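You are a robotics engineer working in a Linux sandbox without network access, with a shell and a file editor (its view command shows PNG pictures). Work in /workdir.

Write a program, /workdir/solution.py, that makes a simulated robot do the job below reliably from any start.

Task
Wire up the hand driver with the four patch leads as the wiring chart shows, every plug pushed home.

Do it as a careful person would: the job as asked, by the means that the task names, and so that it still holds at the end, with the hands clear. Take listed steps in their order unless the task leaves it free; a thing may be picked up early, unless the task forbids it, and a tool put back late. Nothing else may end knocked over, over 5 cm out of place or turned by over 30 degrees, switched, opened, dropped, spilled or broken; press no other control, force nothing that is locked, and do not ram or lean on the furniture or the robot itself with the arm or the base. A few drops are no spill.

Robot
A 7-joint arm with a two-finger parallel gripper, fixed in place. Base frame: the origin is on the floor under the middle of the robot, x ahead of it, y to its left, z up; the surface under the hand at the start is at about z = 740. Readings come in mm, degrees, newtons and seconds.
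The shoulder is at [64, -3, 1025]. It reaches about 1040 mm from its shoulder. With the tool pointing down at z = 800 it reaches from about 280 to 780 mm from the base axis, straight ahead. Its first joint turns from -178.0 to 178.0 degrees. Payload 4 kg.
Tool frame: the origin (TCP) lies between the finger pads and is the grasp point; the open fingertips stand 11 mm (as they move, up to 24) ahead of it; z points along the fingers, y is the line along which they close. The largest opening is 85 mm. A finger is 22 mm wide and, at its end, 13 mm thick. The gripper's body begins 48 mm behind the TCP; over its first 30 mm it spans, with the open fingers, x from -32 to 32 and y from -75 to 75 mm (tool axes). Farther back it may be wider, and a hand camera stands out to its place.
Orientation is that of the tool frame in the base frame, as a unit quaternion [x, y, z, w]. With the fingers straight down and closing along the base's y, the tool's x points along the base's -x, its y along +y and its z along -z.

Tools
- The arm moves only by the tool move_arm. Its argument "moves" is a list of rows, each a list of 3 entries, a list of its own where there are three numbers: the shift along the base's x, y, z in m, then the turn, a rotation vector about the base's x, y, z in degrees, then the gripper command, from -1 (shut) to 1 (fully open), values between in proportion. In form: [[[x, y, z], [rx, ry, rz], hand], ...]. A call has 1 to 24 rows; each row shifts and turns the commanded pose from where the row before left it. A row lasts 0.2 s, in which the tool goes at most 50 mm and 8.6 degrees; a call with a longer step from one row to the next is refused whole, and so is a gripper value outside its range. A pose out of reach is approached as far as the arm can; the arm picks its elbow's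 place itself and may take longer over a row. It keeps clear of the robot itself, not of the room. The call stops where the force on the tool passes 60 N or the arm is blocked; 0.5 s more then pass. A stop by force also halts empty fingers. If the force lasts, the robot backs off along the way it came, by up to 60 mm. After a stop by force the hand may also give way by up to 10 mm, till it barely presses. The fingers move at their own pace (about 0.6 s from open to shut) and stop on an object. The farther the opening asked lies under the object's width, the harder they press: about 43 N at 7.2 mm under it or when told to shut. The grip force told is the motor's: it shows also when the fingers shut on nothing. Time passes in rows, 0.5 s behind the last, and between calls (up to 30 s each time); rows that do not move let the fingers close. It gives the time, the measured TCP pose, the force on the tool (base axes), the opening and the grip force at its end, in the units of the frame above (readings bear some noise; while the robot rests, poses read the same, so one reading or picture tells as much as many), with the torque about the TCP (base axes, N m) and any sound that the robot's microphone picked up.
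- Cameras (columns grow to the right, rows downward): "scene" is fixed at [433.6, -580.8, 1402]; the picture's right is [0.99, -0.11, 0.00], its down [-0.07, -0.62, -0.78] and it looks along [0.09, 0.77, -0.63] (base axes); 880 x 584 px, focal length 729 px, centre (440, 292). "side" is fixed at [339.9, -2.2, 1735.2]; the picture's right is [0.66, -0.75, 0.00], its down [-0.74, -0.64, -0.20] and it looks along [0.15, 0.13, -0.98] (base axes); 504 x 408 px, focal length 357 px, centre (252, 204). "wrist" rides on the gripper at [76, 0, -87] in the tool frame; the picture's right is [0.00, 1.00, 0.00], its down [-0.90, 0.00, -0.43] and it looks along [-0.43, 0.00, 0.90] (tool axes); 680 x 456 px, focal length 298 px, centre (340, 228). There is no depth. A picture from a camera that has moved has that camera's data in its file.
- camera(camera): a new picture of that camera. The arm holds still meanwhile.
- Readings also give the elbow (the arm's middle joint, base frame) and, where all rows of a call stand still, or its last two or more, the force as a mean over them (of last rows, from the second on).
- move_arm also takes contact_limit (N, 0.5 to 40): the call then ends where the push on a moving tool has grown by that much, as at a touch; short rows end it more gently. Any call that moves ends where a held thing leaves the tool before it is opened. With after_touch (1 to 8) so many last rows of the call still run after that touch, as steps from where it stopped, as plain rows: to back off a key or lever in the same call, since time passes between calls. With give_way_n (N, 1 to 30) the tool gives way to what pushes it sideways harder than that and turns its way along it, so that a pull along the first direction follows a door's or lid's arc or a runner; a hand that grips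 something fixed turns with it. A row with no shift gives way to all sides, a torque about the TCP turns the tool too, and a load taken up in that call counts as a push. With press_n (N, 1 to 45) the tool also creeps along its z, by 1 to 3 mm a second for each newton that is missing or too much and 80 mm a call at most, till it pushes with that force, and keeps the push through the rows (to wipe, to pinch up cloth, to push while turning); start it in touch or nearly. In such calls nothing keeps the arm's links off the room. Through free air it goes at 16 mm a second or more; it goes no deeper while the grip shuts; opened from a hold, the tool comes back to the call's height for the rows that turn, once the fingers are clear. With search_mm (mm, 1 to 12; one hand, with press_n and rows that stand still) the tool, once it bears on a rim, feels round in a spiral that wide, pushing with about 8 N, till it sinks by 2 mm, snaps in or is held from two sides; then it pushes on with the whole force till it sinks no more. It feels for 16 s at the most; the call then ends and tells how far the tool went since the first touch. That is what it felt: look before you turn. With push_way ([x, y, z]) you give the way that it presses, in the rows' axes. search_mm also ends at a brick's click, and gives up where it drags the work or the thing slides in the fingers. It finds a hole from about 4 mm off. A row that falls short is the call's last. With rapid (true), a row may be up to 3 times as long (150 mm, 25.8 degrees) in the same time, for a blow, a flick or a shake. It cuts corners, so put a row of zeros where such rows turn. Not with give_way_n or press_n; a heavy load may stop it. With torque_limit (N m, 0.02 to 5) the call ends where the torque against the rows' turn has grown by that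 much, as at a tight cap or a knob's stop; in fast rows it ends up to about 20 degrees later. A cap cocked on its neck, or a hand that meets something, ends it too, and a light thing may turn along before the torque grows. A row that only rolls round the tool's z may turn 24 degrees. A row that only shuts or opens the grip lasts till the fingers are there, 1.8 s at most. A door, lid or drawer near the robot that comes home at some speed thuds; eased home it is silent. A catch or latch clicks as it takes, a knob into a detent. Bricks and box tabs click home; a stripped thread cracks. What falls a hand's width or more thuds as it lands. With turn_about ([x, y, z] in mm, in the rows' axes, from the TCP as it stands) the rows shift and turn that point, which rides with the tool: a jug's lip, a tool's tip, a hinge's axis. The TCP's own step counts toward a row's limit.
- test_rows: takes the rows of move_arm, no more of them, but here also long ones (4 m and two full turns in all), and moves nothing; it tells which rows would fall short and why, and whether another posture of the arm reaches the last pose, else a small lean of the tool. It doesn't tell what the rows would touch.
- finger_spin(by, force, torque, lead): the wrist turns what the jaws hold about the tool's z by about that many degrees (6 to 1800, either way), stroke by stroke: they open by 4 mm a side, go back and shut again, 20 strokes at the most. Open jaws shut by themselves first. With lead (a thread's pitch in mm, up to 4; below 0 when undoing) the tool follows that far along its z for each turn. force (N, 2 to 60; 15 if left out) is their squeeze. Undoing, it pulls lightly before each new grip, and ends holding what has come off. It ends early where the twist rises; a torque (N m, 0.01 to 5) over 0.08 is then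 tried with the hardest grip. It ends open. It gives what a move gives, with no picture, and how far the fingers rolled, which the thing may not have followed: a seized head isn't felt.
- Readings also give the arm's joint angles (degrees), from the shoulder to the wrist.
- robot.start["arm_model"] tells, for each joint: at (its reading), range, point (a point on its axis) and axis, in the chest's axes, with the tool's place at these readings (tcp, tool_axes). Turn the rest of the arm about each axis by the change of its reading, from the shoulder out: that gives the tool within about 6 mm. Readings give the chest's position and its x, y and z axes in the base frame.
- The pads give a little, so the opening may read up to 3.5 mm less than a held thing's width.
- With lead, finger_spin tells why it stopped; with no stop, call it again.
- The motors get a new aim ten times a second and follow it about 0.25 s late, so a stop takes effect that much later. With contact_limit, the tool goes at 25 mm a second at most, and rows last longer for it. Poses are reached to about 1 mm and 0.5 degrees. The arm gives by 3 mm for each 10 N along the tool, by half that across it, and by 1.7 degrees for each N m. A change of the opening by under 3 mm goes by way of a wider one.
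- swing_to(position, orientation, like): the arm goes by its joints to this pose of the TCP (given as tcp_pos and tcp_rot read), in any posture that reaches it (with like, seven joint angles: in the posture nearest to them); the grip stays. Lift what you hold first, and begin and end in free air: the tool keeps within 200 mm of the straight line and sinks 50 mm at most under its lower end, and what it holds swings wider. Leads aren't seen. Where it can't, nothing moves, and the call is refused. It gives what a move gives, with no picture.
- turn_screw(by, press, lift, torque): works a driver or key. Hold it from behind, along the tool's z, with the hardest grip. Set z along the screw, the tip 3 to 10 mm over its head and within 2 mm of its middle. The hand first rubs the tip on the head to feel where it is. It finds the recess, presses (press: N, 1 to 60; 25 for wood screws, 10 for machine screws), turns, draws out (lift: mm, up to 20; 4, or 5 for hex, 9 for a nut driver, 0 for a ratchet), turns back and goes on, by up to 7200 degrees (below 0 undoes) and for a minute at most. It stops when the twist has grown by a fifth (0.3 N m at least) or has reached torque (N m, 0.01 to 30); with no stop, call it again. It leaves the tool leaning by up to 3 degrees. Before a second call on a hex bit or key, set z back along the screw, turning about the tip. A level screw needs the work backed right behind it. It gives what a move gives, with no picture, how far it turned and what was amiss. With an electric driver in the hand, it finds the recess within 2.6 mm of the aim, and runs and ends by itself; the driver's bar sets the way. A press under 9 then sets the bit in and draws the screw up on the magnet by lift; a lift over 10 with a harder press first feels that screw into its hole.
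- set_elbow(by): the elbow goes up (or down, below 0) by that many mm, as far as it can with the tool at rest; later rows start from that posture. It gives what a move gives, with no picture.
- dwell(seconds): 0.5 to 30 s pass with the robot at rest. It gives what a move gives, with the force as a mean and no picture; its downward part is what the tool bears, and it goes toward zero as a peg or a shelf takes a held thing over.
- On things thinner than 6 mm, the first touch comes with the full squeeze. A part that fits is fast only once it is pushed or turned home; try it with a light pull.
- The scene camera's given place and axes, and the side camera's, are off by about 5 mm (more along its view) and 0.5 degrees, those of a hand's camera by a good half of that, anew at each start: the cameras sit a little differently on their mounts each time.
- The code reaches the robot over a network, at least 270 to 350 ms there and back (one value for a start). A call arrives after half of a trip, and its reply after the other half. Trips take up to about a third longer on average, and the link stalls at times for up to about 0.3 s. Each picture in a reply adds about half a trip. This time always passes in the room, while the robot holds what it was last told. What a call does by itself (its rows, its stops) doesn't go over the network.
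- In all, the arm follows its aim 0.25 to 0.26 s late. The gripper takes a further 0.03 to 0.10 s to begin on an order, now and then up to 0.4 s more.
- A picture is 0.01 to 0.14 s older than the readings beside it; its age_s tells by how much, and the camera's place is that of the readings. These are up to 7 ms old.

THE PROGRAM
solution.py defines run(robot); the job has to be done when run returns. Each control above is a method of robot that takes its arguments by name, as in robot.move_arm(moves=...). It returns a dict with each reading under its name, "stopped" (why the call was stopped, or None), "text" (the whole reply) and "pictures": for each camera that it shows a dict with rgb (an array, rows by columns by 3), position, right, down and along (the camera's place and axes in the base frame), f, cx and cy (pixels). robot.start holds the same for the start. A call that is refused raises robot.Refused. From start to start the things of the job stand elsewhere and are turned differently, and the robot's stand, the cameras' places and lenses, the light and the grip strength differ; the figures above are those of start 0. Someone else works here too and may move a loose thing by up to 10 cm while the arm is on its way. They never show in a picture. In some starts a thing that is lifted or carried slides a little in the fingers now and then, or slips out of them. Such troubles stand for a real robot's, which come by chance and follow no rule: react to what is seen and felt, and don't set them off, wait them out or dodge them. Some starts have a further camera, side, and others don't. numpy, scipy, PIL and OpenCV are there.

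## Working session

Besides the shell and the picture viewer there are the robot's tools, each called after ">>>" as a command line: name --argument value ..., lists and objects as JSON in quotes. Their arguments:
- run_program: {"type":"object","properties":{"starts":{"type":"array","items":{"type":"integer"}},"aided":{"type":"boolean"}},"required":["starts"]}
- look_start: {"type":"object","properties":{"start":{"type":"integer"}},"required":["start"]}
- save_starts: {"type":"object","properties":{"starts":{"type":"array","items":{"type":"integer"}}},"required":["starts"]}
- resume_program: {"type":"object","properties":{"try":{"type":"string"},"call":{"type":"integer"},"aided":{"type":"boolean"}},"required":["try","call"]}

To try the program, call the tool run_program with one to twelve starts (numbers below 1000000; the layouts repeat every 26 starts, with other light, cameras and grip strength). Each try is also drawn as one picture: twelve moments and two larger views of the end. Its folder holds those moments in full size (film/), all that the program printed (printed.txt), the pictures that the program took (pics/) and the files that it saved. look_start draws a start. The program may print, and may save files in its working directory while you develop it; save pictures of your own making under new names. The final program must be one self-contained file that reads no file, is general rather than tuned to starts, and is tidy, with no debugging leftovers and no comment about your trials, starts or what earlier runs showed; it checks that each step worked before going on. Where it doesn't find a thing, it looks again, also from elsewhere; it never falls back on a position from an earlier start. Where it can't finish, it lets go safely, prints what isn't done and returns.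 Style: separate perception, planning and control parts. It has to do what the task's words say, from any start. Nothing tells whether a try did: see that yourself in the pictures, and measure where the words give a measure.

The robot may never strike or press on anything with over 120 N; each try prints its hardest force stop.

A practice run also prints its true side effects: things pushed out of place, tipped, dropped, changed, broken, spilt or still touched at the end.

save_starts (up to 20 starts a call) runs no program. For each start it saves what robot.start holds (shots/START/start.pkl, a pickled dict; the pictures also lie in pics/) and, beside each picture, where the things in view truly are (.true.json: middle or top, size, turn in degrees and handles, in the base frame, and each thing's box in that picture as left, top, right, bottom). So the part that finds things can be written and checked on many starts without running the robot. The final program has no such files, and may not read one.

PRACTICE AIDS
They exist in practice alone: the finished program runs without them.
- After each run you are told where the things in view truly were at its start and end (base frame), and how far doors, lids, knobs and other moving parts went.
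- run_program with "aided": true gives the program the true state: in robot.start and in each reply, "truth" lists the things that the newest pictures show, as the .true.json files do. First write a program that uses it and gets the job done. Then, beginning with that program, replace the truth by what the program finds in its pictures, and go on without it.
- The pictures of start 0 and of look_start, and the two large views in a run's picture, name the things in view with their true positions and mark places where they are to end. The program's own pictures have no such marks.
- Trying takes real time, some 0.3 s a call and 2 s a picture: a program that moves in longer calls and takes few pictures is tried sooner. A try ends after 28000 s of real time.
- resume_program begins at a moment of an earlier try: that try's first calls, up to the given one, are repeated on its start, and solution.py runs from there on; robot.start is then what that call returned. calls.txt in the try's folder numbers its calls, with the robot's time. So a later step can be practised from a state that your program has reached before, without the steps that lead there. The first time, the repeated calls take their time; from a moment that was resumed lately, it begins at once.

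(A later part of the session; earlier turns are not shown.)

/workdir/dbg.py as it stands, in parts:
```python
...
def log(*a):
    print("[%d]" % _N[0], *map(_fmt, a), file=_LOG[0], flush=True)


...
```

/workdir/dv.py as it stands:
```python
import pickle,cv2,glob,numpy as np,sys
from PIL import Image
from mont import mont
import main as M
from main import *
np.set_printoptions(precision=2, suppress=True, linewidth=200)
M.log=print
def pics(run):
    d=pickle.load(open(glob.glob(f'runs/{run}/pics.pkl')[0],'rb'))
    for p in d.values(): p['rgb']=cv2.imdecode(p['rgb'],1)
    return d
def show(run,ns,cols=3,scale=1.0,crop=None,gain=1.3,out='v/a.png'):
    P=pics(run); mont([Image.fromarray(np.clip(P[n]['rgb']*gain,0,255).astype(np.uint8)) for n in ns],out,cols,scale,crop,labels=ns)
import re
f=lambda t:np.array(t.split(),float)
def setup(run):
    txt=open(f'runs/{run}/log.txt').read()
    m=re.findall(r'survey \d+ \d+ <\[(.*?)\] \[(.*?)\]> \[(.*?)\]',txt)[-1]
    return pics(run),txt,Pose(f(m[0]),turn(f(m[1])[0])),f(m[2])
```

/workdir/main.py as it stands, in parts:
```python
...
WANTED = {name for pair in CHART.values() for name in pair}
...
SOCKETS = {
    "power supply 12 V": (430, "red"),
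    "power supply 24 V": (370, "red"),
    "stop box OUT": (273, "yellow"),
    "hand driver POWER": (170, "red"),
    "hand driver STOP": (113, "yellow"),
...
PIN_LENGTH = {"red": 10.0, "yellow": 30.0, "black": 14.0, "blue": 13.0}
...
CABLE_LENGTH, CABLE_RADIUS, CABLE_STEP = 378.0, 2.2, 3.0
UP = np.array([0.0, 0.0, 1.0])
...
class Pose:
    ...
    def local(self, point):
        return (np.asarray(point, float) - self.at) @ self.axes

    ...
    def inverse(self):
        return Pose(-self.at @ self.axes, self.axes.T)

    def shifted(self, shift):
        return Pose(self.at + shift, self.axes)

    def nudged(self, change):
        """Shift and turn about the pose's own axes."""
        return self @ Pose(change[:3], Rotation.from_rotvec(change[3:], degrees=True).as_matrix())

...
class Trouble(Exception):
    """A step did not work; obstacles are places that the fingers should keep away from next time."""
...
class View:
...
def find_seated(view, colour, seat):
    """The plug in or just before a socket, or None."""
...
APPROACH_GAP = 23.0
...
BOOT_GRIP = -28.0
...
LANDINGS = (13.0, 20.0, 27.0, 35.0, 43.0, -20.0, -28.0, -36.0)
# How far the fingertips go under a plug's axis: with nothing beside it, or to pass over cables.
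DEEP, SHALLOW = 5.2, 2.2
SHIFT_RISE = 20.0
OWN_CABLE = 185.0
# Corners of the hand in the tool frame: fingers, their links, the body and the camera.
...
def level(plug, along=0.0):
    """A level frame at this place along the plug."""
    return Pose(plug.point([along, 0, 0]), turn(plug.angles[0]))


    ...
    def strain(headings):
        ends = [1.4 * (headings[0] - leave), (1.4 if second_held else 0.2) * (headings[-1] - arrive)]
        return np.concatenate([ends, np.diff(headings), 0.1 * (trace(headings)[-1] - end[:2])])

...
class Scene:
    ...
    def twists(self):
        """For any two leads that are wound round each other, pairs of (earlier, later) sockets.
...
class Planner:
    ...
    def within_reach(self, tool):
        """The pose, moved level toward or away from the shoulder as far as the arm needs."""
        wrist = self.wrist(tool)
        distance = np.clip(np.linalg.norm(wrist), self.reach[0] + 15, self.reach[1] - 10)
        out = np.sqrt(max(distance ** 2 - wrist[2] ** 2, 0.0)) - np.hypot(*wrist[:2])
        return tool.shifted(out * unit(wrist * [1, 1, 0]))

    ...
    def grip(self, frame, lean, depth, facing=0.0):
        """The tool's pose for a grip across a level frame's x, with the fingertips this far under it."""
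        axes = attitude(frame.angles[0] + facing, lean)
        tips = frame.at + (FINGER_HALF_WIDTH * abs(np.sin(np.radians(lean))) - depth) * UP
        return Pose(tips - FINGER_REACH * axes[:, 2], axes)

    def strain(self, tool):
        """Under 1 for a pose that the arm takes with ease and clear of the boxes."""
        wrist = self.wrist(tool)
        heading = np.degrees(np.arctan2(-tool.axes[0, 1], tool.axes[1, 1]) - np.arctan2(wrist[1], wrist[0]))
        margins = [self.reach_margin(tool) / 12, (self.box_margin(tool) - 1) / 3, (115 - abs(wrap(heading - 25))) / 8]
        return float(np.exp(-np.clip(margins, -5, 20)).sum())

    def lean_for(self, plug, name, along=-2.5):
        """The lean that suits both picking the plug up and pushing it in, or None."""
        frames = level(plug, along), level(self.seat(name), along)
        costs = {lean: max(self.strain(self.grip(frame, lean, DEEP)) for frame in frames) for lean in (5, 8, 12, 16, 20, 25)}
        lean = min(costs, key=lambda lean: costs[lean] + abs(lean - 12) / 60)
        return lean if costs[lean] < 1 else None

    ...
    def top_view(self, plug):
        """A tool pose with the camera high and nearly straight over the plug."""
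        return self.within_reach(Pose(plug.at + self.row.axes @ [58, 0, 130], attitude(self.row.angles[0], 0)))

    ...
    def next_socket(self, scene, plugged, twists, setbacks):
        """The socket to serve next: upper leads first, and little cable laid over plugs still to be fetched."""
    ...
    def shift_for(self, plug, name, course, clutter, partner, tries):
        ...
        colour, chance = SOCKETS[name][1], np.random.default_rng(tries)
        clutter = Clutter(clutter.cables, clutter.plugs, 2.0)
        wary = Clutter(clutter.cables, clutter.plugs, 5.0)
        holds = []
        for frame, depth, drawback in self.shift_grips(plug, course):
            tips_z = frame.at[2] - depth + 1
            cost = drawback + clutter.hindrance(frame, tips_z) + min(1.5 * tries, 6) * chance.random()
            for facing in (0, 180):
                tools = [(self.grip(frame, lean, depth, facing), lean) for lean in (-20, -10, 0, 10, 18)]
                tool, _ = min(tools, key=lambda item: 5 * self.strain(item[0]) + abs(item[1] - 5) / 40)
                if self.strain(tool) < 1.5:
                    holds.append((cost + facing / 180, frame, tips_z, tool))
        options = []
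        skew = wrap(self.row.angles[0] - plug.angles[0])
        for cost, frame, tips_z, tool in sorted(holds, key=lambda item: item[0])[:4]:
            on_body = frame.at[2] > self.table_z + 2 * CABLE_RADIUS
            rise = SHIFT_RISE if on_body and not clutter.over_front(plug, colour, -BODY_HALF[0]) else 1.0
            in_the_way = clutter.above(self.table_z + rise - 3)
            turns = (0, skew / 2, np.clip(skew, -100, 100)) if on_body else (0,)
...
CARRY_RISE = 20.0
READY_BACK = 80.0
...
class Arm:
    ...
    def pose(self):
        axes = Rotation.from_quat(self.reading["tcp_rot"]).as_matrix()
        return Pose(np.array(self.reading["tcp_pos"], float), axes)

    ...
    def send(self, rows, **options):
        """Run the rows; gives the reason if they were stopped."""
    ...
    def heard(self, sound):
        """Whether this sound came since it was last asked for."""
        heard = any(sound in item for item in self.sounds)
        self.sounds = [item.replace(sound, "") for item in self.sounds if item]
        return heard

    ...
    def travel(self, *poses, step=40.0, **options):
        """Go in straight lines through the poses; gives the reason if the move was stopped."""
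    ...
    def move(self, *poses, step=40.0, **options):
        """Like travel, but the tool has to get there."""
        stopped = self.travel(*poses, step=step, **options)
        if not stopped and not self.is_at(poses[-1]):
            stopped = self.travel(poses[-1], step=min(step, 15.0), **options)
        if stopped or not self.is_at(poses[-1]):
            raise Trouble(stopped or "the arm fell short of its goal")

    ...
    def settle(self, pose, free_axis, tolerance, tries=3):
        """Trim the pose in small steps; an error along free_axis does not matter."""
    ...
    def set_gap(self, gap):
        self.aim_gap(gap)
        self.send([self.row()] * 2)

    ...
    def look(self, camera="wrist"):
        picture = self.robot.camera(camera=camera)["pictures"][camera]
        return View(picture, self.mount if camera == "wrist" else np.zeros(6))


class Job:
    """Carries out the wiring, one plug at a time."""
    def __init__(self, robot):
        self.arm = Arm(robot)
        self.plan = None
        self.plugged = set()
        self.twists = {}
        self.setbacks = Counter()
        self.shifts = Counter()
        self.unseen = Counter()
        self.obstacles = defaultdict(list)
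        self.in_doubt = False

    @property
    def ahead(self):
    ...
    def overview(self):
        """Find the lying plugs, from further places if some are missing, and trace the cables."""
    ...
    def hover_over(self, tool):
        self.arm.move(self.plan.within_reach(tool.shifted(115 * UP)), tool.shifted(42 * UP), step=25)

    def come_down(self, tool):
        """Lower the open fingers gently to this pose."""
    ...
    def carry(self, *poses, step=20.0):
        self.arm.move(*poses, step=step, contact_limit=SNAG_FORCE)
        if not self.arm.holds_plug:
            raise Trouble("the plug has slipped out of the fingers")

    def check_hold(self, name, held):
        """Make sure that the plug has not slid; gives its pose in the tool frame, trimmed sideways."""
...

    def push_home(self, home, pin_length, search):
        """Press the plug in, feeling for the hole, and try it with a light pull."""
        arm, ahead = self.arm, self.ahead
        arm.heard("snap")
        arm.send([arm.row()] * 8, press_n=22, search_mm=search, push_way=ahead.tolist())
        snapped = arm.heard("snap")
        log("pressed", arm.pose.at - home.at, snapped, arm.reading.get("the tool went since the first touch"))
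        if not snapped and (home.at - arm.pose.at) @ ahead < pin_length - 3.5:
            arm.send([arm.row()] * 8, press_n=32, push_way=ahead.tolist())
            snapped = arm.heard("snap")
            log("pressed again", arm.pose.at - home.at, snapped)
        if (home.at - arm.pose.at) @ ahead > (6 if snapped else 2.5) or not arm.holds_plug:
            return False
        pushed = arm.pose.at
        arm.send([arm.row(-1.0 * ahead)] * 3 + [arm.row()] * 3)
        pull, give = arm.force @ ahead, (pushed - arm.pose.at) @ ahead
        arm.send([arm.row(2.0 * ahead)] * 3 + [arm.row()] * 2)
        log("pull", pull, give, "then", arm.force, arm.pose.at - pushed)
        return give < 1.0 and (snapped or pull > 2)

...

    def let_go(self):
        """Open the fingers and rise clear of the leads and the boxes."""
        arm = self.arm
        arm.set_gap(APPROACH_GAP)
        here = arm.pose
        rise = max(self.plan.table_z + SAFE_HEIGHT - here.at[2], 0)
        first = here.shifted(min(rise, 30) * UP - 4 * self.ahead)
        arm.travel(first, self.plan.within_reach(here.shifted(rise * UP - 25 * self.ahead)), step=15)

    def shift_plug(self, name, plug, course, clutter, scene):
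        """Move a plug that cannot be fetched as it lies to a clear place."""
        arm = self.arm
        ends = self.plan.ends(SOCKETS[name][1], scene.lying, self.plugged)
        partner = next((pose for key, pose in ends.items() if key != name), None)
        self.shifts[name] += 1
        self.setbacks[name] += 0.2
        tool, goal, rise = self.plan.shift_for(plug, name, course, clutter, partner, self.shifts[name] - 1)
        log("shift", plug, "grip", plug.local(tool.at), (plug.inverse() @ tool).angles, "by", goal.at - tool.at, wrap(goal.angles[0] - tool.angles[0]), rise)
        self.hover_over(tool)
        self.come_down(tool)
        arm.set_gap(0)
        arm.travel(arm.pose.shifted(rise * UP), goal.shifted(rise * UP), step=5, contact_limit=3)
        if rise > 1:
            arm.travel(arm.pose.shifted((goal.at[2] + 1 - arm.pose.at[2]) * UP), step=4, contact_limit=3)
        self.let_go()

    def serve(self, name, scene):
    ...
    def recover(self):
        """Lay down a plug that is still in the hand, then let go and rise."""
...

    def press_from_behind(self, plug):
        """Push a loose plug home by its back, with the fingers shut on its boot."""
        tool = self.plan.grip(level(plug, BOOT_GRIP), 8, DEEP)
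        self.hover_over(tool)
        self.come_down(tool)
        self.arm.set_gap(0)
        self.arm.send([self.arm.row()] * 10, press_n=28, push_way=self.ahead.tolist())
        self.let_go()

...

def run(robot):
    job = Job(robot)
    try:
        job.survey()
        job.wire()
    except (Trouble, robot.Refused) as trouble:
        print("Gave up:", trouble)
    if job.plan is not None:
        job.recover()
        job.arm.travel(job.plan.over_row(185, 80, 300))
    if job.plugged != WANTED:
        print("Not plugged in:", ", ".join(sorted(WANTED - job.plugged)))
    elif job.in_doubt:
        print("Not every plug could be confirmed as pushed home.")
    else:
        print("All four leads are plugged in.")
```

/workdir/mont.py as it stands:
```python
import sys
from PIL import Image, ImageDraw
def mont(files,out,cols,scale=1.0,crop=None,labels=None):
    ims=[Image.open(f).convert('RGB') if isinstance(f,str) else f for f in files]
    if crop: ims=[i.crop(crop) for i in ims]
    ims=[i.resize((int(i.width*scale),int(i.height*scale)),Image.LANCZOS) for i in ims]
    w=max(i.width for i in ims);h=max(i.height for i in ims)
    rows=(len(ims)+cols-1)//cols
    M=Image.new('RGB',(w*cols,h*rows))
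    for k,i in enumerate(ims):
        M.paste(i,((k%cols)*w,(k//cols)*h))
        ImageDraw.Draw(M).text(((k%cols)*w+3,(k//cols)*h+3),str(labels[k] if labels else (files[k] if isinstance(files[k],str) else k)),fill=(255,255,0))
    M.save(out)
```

```bash
cd /workdir && grep "inspect\|TROUBLE\| shift \|serve\|seen " runs/011_start36/log.txt | sed 's/Grip(//; s/landing=//; s/along=//; s/stopped in row 1.*/contact/' | grep -v "inspect.* <\[ *-\?[01]\.[0-9 ] " | cut -c1-165 | tail -42; python -c "
from dv import *
import re
P,txt,row,mount=setup('011_start36')
a=[int(n) for n in re.findall(r'\[(\d+)\] seen',txt)]
b=[int(n) for n in re.findall(r'\[(\d+)\] (?:serve|inspect power)',txt)]
show('011_start36',a[:4]+b[-4:],4,1.3,(190,20,490,240))
"
```

```text
[1459] serve hand driver POWER <[549.9 431.1 746.7] [14.3 -0.  -0. ]> -2.5, -2.5, lean=12) hindrance 8.00
[1459] shift <[549.9 431.1 746.7] [14.3 -0.  -0. ]> grip [-24.35  -0.    23.83] [180.  18. 180.] by [-72.38  21.18   0.  ] -7.16 20.00
[1471] serve hand driver POWER <[475.4 452.8 746.7] [32.6  0.   0. ]> -2.5, -2.5, lean=12) hindrance 0.00
[1487] seen hand driver POWER None
[1487] TROUBLE hand driver POWER fell out
[1493] serve hand driver POWER <[460.  317.3 746.7] [2.1 0.  0. ]> -2.5, -2.5, lean=12) hindrance 3.39
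[1508] seen hand driver POWER <[-9.3  4.3 -0. ] [12.8  0.  -0. ]>
[1527] inspect hand driver WRIST <[-6.9 -0.8 -0. ] [ 0.3 -0.   0. ]>
[1538] seen hand driver WRIST <[-6.8  0.2  0. ] [-0.3 -0.   0. ]>
[1553] inspect hand driver POWER <[-4.3 -0.5 -0. ] [-3.4 -0.   0. ]>
[1564] seen hand driver POWER <[-6.9  2.1 -0. ] [-1.7 -0.  -0. ]>
[1580] inspect power supply 24 V None
[1584] TROUBLE power supply 24 V the plug is no longer where it was seen
[1590] serve power supply 24 V <[536.5 234.9 746.7] [-175.    0.    0.]> None hindrance inf
[1590] shift <[536.5 234.9 746.7] [-175.    0.    0.]> grip [11.13  0.   23.15] [ -0.  10. 180.] by [-69.53 -10.14   0.  ] 100.00 20.00
[1603] TROUBLE power supply 24 V the plug is no longer where it was seen
[1609] serve power supply 24 V <[543.3 238.4 746.7] [-166.8    0.    -0. ]> None hindrance inf
[1609] shift <[543.3 238.4 746.7] [-166.8    0.    -0. ]> grip [17.13 -0.   23.15] [   0.   10. -180.] by [-67.37 -19.97   0.  ] 100.00 20.00
[1621] TROUBLE power supply 24 V the plug is no longer where it was seen
[1627] serve power supply 24 V <[543.6 238.2 746.7] [-169.8    0.    -0. ]> None hindrance inf
[1627] shift <[543.6 238.2 746.7] [-169.8    0.    -0. ]> grip [17.13 -0.   23.15] [   0.   10. -180.] by [-68.33 -16.39   0.  ] 100.00 20.00
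[1641] TROUBLE power supply 24 V the plug is no longer where it was seen
[1649] serve power supply 24 V <[551.9 240.9 746.7] [20.6  0.  -0. ]> -2.5, -2.5, lean=20) hindrance 8.00
[1649] shift <[551.9 240.9 746.7] [20.6  0.  -0. ]> grip [-24.35  -0.    23.83] [180.  18. 180.] by [-74.    12.21   0.  ] 0.00 20.00
[1652] TROUBLE power supply 24 V the fingers met something on the way down
[1660] TROUBLE power supply 24 V the plug is no longer where it was seen
[1668] serve power supply 24 V <[551.9 240.2 746.7] [21.9  0.   0. ]> -2.5, -2.5, lean=25) hindrance 8.00
[1668] shift <[551.9 240.2 746.7] [21.9  0.   0. ]> grip [-24.35   0.    23.83] [-180.   18. -180.] by [-74.25  10.59   0.  ] 0.00 20.00
[1671] TROUBLE power supply 24 V the fingers met something on the way down
[1679] TROUBLE power supply 24 V the plug is no longer where it was seen
[1688] serve power supply 24 V <[551.8 240.  746.7] [22.6  0.   0. ]> -2.5, -2.5, lean=25) hindrance 8.00
[1688] shift <[551.8 240.  746.7] [22.6  0.   0. ]> grip [-24.35   0.    23.83] [-180.   18. -180.] by [-74.79  11.09   0.  ] -11.28 20.00
[1690] TROUBLE power supply 24 V the fingers met something on the way down
[1696] serve power supply 24 V <[549.6 268.6 746.7] [-4.6  0.   0. ]> -2.5, -2.5, lean=12) hindrance 2.99
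[1700] TROUBLE power supply 24 V the fingers met something on the way down
[1706] serve power supply 24 V <[549.1 269.  746.7] [-4.5  0.   0. ]> -36.0, -2.5, lean=12) hindrance 6.76
[1726] seen power supply 24 V <[-8.2 -2.9 -0. ] [ 8.  0. -0.]>
[1745] inspect hand driver WRIST <[-6.7 -0.9  0. ] [ 1.4 -0.  -0. ]>
[1755] seen hand driver WRIST <[-6.7  0.2  0. ] [-0.1 -0.   0. ]>
[1770] inspect hand driver POWER None
[1774] inspect power supply 24 V <[-7.9 -3.4 -0. ] [ 8.7  0.  -0. ]>
[1779] TROUBLE None the fingers did not close on the plug alone
```

View /workdir/v/a.png

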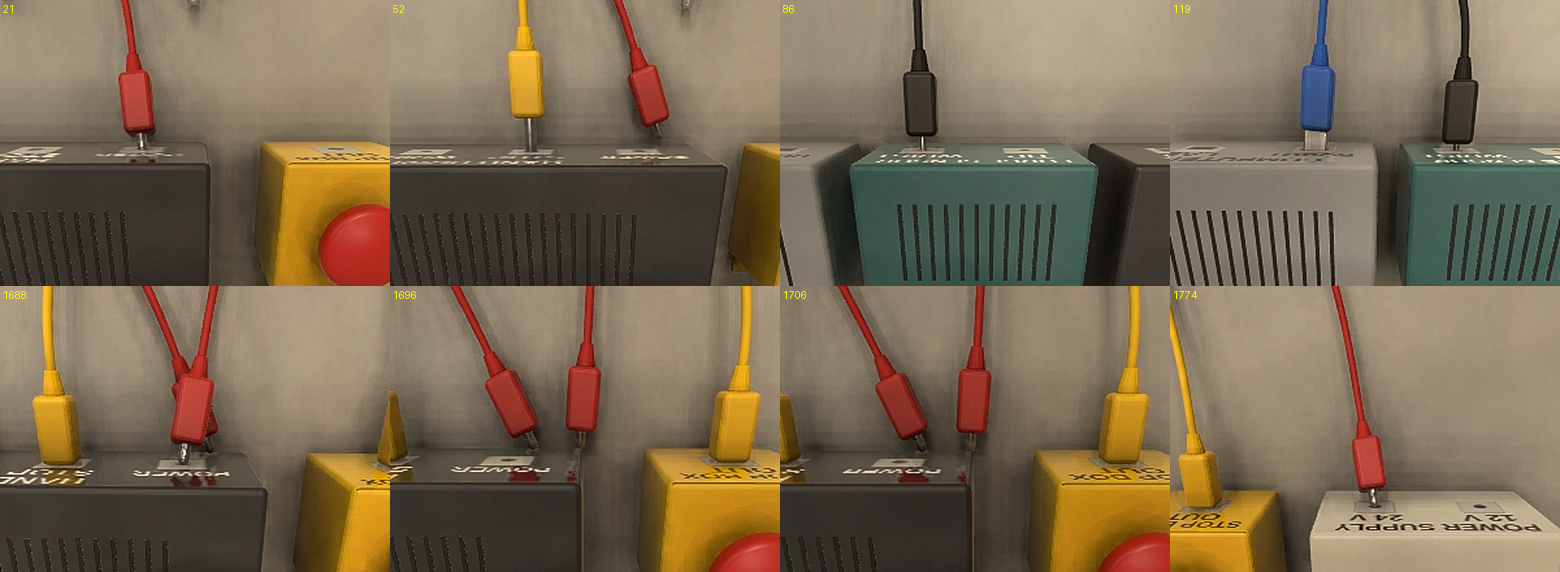

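```bash
cd /workdir && python - <<'EOF'
s=open('main.py').read()
def R(a,b,n=1):
    global s
    assert s.count(a)==n,(s.count(a),a)
    s=s.replace(a,b)
R('''    def lean_for(self''','''    def upright_grip(self, frame, depth, facing=0.0):
        """The most upright of the grips at this frame that the arm takes with ease."""
        tools = [(self.grip(frame, lean, depth, facing), lean) for lean in (-20, -10, 0, 5, 10, 18, 25)]
        return min(tools, key=lambda item: 5 * self.strain(item[0]) + abs(item[1]) / 40)[0]

    def lean_for(self''')
R('''                tools = [(self.grip(frame, lean, depth, facing), lean) for lean in (-20, -10, 0, 10, 18)]
                tool, _ = min(tools, key=lambda item: 5 * self.strain(item[0]) + abs(item[1] - 5) / 40)
''','''                tool = self.upright_grip(frame, depth, facing)
''')
a=s.index("    def push_home(self"); b=s.index("    def let_go(")
s=s[:a]+'''    def press_in(self, home, pin_length, search):
        """Press the plug in, feeling for the hole; gives whether it snapped in."""
        arm, ahead = self.arm, self.ahead
        arm.heard("snap")
        arm.send([arm.row()] * 8, press_n=22, search_mm=search, push_way=ahead.tolist())
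        log("pressed", arm.pose.at - home.at, arm.reading.get("heard"), arm.reading.get("the tool went since the first touch"))
        if arm.heard("snap"):
            return True
        if (home.at - arm.pose.at) @ ahead < pin_length - 3.5:
            arm.send([arm.row()] * 8, press_n=32, push_way=ahead.tolist())
            log("pressed again", arm.pose.at - home.at, arm.reading.get("heard"))
        return arm.heard("snap")

    def holds_fast(self):
        """Try the plug with a light pull, and push it back."""
        arm, ahead = self.arm, self.ahead
        pushed = arm.pose.at
        arm.send([arm.row(-1.0 * ahead)] * 3 + [arm.row()] * 3)
        pull, give = arm.force @ ahead, (pushed - arm.pose.at) @ ahead
        arm.send([arm.row(2.0 * ahead)] * 3 + [arm.row()] * 2)
        log("pull", pull, give, "then", arm.force, arm.pose.at - pushed)
        return give < 1.0

    def insert(self, name, held):
        arm, plan, ahead = self.arm, self.plan, self.ahead
        seat, pin_length = plan.seat(name), PIN_LENGTH[SOCKETS[name][1]]
        ready = (seat @ held.inverse()).shifted(-READY_BACK * ahead + 3 * UP)
        lifted = arm.pose.shifted((ready.at[2] + CARRY_RISE - arm.pose.at[2]) * UP - 6 * ahead)
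        room = -plan.row.local((arm.pose @ held).at)[0]
        self.carry(lifted, lifted.shifted(-max(70 - room, 0) * ahead), ready.shifted(CARRY_RISE * UP), ready)
        for search in (3, 4, 5):
            held = self.check_hold(name, held)
            home = seat @ held.inverse()
            near = home.shifted(-(pin_length + 3) * ahead)
            self.carry(near.shifted(-3 * ahead), near, step=5)
            arm.settle(near, ahead, 0.5)
            log("near", arm.pose.at - near.at)
            snapped = self.press_in(home, pin_length, search)
            if (home.at - arm.pose.at) @ ahead < (6 if snapped else 2.5) or not arm.holds_plug:
                if not (snapped and arm.holds_plug and self.holds_fast()):
                    self.unlatched.add(name)
                self.plugged.add(name)
                self.let_go()
                return
            arm.move(arm.pose.shifted(((near.at - arm.pose.at) @ ahead - 3) * ahead), step=3)
            self.carry(ready)
        raise Trouble("the plug did not go in")

'''+s[b:]
a=s.index("    def press_from_behind(self"); b=s.index("def run(robot)")
s=s[:a]+'''    def reach_for(self, tool):
        self.hover_over(tool)
        self.come_down(tool)
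        self.arm.set_gap(0)

    def press_from_behind(self, plug):
        """Push a loose plug home by its back, with the fingers shut on its boot."""
        self.reach_for(self.plan.upright_grip(level(plug, BOOT_GRIP), DROOP))
        if self.arm.gap > 2 * CABLE_RADIUS:
            self.arm.send([self.arm.row()] * 10, press_n=28, push_way=self.ahead.tolist())
        log("behind", self.arm.gap, self.arm.reading.get("heard"))
        self.let_go()

    def inspect(self):
        """Look at every plug that was put in, and see to the first that is not home; gives whether all are."""
        arm, plan = self.arm, self.plan
        view = None
        for name in sorted(self.plugged, key=lambda name: SOCKETS[name][0]):
            seat = plan.seat(name)
            if view is None or abs(seat.local(view.pose.at)[1]) > 45:
                arm.travel(plan.within_reach(plan.top_view(seat).shifted(seat.axes @ [0, 25, 0])))
                view = arm.look()
            plug = find_seated(view, SOCKETS[name][1], seat)
            log("inspect", name, plug and seat.inverse() @ plug)
            out = -seat.local(plug.at)[0] if plug else np.inf
            if out < 2 and name not in self.unlatched:
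                continue
            self.unlatched.discard(name)
            if out < 5.5 and self.presses[name] < 2:
                self.presses[name] += 1
                self.press_from_behind(plug)
                return False
            self.plugged.remove(name)
            self.presses[name] = 0
            if plug:
                self.reach_for(plan.upright_grip(level(plug, -7), DROOP + 4))
                self.recover()
                return False
        return True

    def wire(self):
        for _ in range(ROUNDS):
            name = None
            try:
                if self.arm.heard("pop") or self.unlatched or self.plugged == WANTED:
                    self.in_doubt = True
                if self.in_doubt and not self.inspect():
                    continue
                self.in_doubt = False
                if self.plugged == WANTED:
                    return
                scene = self.overview()
                self.twists = scene.twists() | self.twists
                name = self.plan.next_socket(scene, self.plugged, self.twists, self.setbacks)
                if name is None:
                    return
                self.serve(name, scene)
            except Trouble as trouble:
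                log("TROUBLE", name, trouble)
                self.setbacks[name] += 1
                self.obstacles[name] += trouble.obstacles
                self.recover()


'''+s[b:]
R('''        self.hover_over(tool)
        self.come_down(tool)
        arm.set_gap(0)
        arm.travel(arm.pose.shifted(rise''','''        self.reach_for(tool)
        arm.travel(arm.pose.shifted(rise''')
R('''        self.in_doubt = False

    @property''','''        self.unlatched = set()
        self.presses = Counter()
        self.in_doubt = False

    @property''')
R('''DEEP, SHALLOW = 5.2, 2.2
''','''DEEP, SHALLOW = 5.2, 2.2
DROOP = 13.0
''')
R('''# How far the fingertips go under a plug's axis: with nothing beside it, or to pass over cables.
DEEP, SHALLOW = 5.2, 2.2
DROOP = 13.0
''','''# How far the fingertips go under a plug's axis: with nothing beside it, to pass over cables, if it sags in its socket.
DEEP, SHALLOW, DROOP = 5.2, 2.2, 13.0
''')
open('main.py','w').write(s)
EOF
cat > x2.py <<'EOF'
# fault injection, each once
ROUNDS = 22
_FAULTS = ["short2", "slip", "short6", "slide_z", "slide_x", "pitch", "slip_near", "short1"]
_press_in, _check = Job.press_in, Job.check_hold
def _p(self, home, pin_length, search):
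    arm, ahead = self.arm, self.ahead
    if _FAULTS and _FAULTS[0].startswith("short"):
        k = float(_FAULTS.pop(0)[5:])
        arm.send([arm.row()] * 8, press_n=9 if k < 5 else 5, search_mm=search, push_way=ahead.tolist())
        log("FAULT short", k, pin_length, arm.pose.at - home.at, arm.reading.get("heard"))
        arm.set_gap(APPROACH_GAP)
        return False
    if _FAULTS and _FAULTS[0] == "slip_near":
        log("FAULT", _FAULTS.pop(0)); arm.set_gap(22); arm.set_gap(0)
    return _press_in(self, home, pin_length, search)
def _c(self, name, held):
    arm = self.arm
    k = _FAULTS[0] if _FAULTS else ""
    if k == "slip":
        log("FAULT", _FAULTS.pop(0)); arm.travel(arm.pose.shifted(17 * UP)); arm.set_gap(22); arm.set_gap(0)
        self.carry(arm.pose.shifted(-17 * UP))
    if k in ("slide_z", "slide_x", "pitch"):
        log("FAULT", _FAULTS.pop(0))
        held = held.nudged(np.array({"slide_z": [0, 0, 3.5, 0, 0, 0], "slide_x": [3, 0, 0, 0, 0, 0], "pitch": [0, 0, 0, 0, -8, 0]}[k], float))
    return _check(self, name, held)
Job.press_in, Job.check_hold = _p, _c
EOF
cat main.py dbg.py x2.py > solution.py; python -c "import solution"
```

```text
(no output)
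```

>>> run_program --starts '[48,50,36]'

```text
start 48: the program ran to its end; ended at 769 s after 351 calls; force stops 0; side effects: none; picture: runs/012_start48/film.png
truly, at the start (base frame, mm): red patch lead middle [468.0, 312.0, 743.0]; red plug middle [537.0, 416.0, 748.0], turned -57.0 degrees; red plug middle [591.0, 332.0, 748.0], turned -57.0 degrees; yellow patch lead middle [440.0, 176.0, 743.0]; yellow plug middle [561.0, 234.0, 748.0], turned -87.0 degrees; yellow plug middle [567.0, 134.0, 748.0], turned -87.0 degrees; black patch lead middle [380.0, 62.0, 744.0]; black plug middle [459.0, 161.0, 748.0], turned -61.0 degrees; black plug middle [506.0, 73.0, 748.0], turned -62.0 degrees; blue patch lead middle [456.0, -116.0, 743.0]; blue plug middle [572.0, -65.0, 748.0], turned -90.0 degrees; blue plug middle [572.0, -165.0, 748.0], turned -90.0 degrees
truly, at the end (base frame, mm): red patch lead middle [504.0, 287.0, 758.0]; red plug middle [609.0, 385.0, 777.0], turned -90.0 degrees; red plug middle [610.0, 185.0, 776.0], turned -91.0 degrees; yellow patch lead middle [501.0, 204.0, 755.0]; yellow plug middle [620.0, 288.0, 776.0], turned -90.0 degrees; yellow plug middle [620.0, 128.0, 776.0], turned -90.0 degrees; black patch lead middle [533.0, 111.0, 765.0]; black plug middle [598.0, 26.0, 756.0], turned 179.0 degrees; black plug middle [611.0, 72.0, 776.0], turned -91.0 degrees; blue patch lead middle [506.0, -90.0, 757.0]; blue plug middle [611.0, 15.0, 777.0], turned -90.0 degrees; blue plug middle [611.0, -192.0, 775.0], turned -89.0 degrees
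Not plugged in: force sensor WRIST

start 50: the program ran to its end; ended at 790 s after 363 calls; force stops 0; side effects: none; picture: runs/012_start50/film.png
truly, at the start (base frame, mm): red patch lead middle [478.0, 321.0, 743.0]; red plug middle [592.0, 373.0, 748.0], turned -89.0 degrees; red plug middle [593.0, 273.0, 748.0], turned -89.0 degrees; yellow patch lead middle [483.0, 263.0, 744.0]; yellow plug middle [606.0, 316.0, 748.0], turned -89.0 degrees; yellow plug middle [608.0, 216.0, 748.0], turned -89.0 degrees; black patch lead middle [494.0, 141.0, 743.0]; black plug middle [618.0, 168.0, 748.0], turned -101.0 degrees; black plug middle [599.0, 70.0, 748.0], turned -101.0 degrees; blue patch lead middle [492.0, -128.0, 743.0]; blue plug middle [576.0, -34.0, 748.0], turned -65.0 degrees; blue plug middle [618.0, -124.0, 748.0], turned -65.0 degrees
truly, at the end (base frame, mm): red patch lead middle [554.0, 386.0, 759.0]; red plug middle [659.0, 485.0, 777.0], turned -90.0 degrees; red plug middle [659.0, 285.0, 777.0], turned -90.0 degrees; yellow patch lead middle [550.0, 307.0, 757.0]; yellow plug middle [670.0, 388.0, 776.0], turned -90.0 degrees; yellow plug middle [670.0, 228.0, 776.0], turned -90.0 degrees; black patch lead middle [553.0, 79.0, 757.0]; black plug middle [662.0, 172.0, 776.0], turned -90.0 degrees; black plug middle [662.0, -17.0, 776.0], turned -90.0 degrees; blue patch lead middle [555.0, 10.0, 758.0]; blue plug middle [661.0, 115.0, 776.0], turned -89.0 degrees; blue plug middle [661.0, -92.0, 776.0], turned -91.0 degrees
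All four leads are plugged in.

start 36: the program ran to its end; ended at 674 s after 316 calls; force stops 0; side effects: none; picture: runs/012_start36/film.png
truly, at the start (base frame, mm): red patch lead middle [277.0, 320.0, 744.0]; red plug middle [401.0, 321.0, 748.0], turned -113.0 degrees; red plug middle [362.0, 229.0, 748.0], turned -113.0 degrees; yellow patch lead middle [345.0, 220.0, 743.0]; yellow plug middle [472.0, 264.0, 748.0], turned -93.0 degrees; yellow plug middle [467.0, 164.0, 748.0], turned -93.0 degrees; black patch lead middle [354.0, 18.0, 744.0]; black plug middle [426.0, 113.0, 748.0], turned -54.0 degrees; black plug middle [485.0, 32.0, 748.0], turned -54.0 degrees; blue patch lead middle [300.0, 14.0, 743.0]; blue plug middle [416.0, 64.0, 748.0], turned -90.0 degrees; blue plug middle [416.0, -36.0, 748.0], turned -90.0 degrees
truly, at the end (base frame, mm): red patch lead middle [454.0, 336.0, 757.0]; red plug middle [559.0, 435.0, 775.0], turned -90.0 degrees; red plug middle [560.0, 235.0, 776.0], turned -90.0 degrees; yellow patch lead middle [451.0, 256.0, 757.0]; yellow plug middle [570.0, 338.0, 776.0], turned -90.0 degrees; yellow plug middle [570.0, 178.0, 776.0], turned -90.0 degrees; black patch lead middle [455.0, 38.0, 758.0]; black plug middle [562.0, 122.0, 776.0], turned -90.0 degrees; black plug middle [562.0, -67.0, 776.0], turned -90.0 degrees; blue patch lead middle [455.0, -39.0, 758.0]; blue plug middle [561.0, 65.0, 776.0], turned -90.0 degrees; blue plug middle [561.0, -142.0, 777.0], turned -91.0 degrees
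All four leads are plugged in.
```

```bash
cd /workdir && ls && wc -l main.py dbg.py x2.py && ls runs | tail -30 && cat x2.py
```

```text
base.py
dbg.py
dbg_fmt.py
dev.py
dv.py
kin.py
main.py
main_v2.py
main_v3.py
mkres.py
mont.py
p1.py
pics
runs
sh.py
shots
solution.py
st.py
start0
t1.py
t10.py
t11.py
t12.py
t13.py
t14.py
t15.py
t16.py
t2.py
t3.py
t4.py
t5.py
t6.py
t7.py
t8.py
t9.py
v
x1.py
x2.py
 1419 main.py
   51 dbg.py
   26 x2.py
 1496 total
008_start15
008_start18
008_start2
008_start21
008_start23
008_start3
008_start4
008_start5
008_start9
009_start26
009_start31
009_start32
009_start33
009_start34
009_start36
009_start37
009_start40
009_start42
009_start43
009_start45
009_start46
010_start21
010_start23
010_start31
010_start32
010_start36
011_start36
012_start36
012_start48
012_start50
# fault injection, each once
ROUNDS = 22
_FAULTS = ["short2", "slip", "short6", "slide_z", "slide_x", "pitch", "slip_near", "short1"]
_press_in, _check = Job.press_in, Job.check_hold
def _p(self, home, pin_length, search):
    arm, ahead = self.arm, self.ahead
    if _FAULTS and _FAULTS[0].startswith("short"):
        k = float(_FAULTS.pop(0)[5:])
        arm.send([arm.row()] * 8, press_n=9 if k < 5 else 5, search_mm=search, push_way=ahead.tolist())
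        log("FAULT short", k, pin_length, arm.pose.at - home.at, arm.reading.get("heard"))
        arm.set_gap(APPROACH_GAP)
        return False
    if _FAULTS and _FAULTS[0] == "slip_near":
        log("FAULT", _FAULTS.pop(0)); arm.set_gap(22); arm.set_gap(0)
    return _press_in(self, home, pin_length, search)
def _c(self, name, held):
    arm = self.arm
    k = _FAULTS[0] if _FAULTS else ""
    if k == "slip":
        log("FAULT", _FAULTS.pop(0)); arm.travel(arm.pose.shifted(17 * UP)); arm.set_gap(22); arm.set_gap(0)
        self.carry(arm.pose.shifted(-17 * UP))
    if k in ("slide_z", "slide_x", "pitch"):
        log("FAULT", _FAULTS.pop(0))
        held = held.nudged(np.array({"slide_z": [0, 0, 3.5, 0, 0, 0], "slide_x": [3, 0, 0, 0, 0, 0], "pitch": [0, 0, 0, 0, -8, 0]}[k], float))
    return _check(self, name, held)
Job.press_in, Job.check_hold = _p, _c
```

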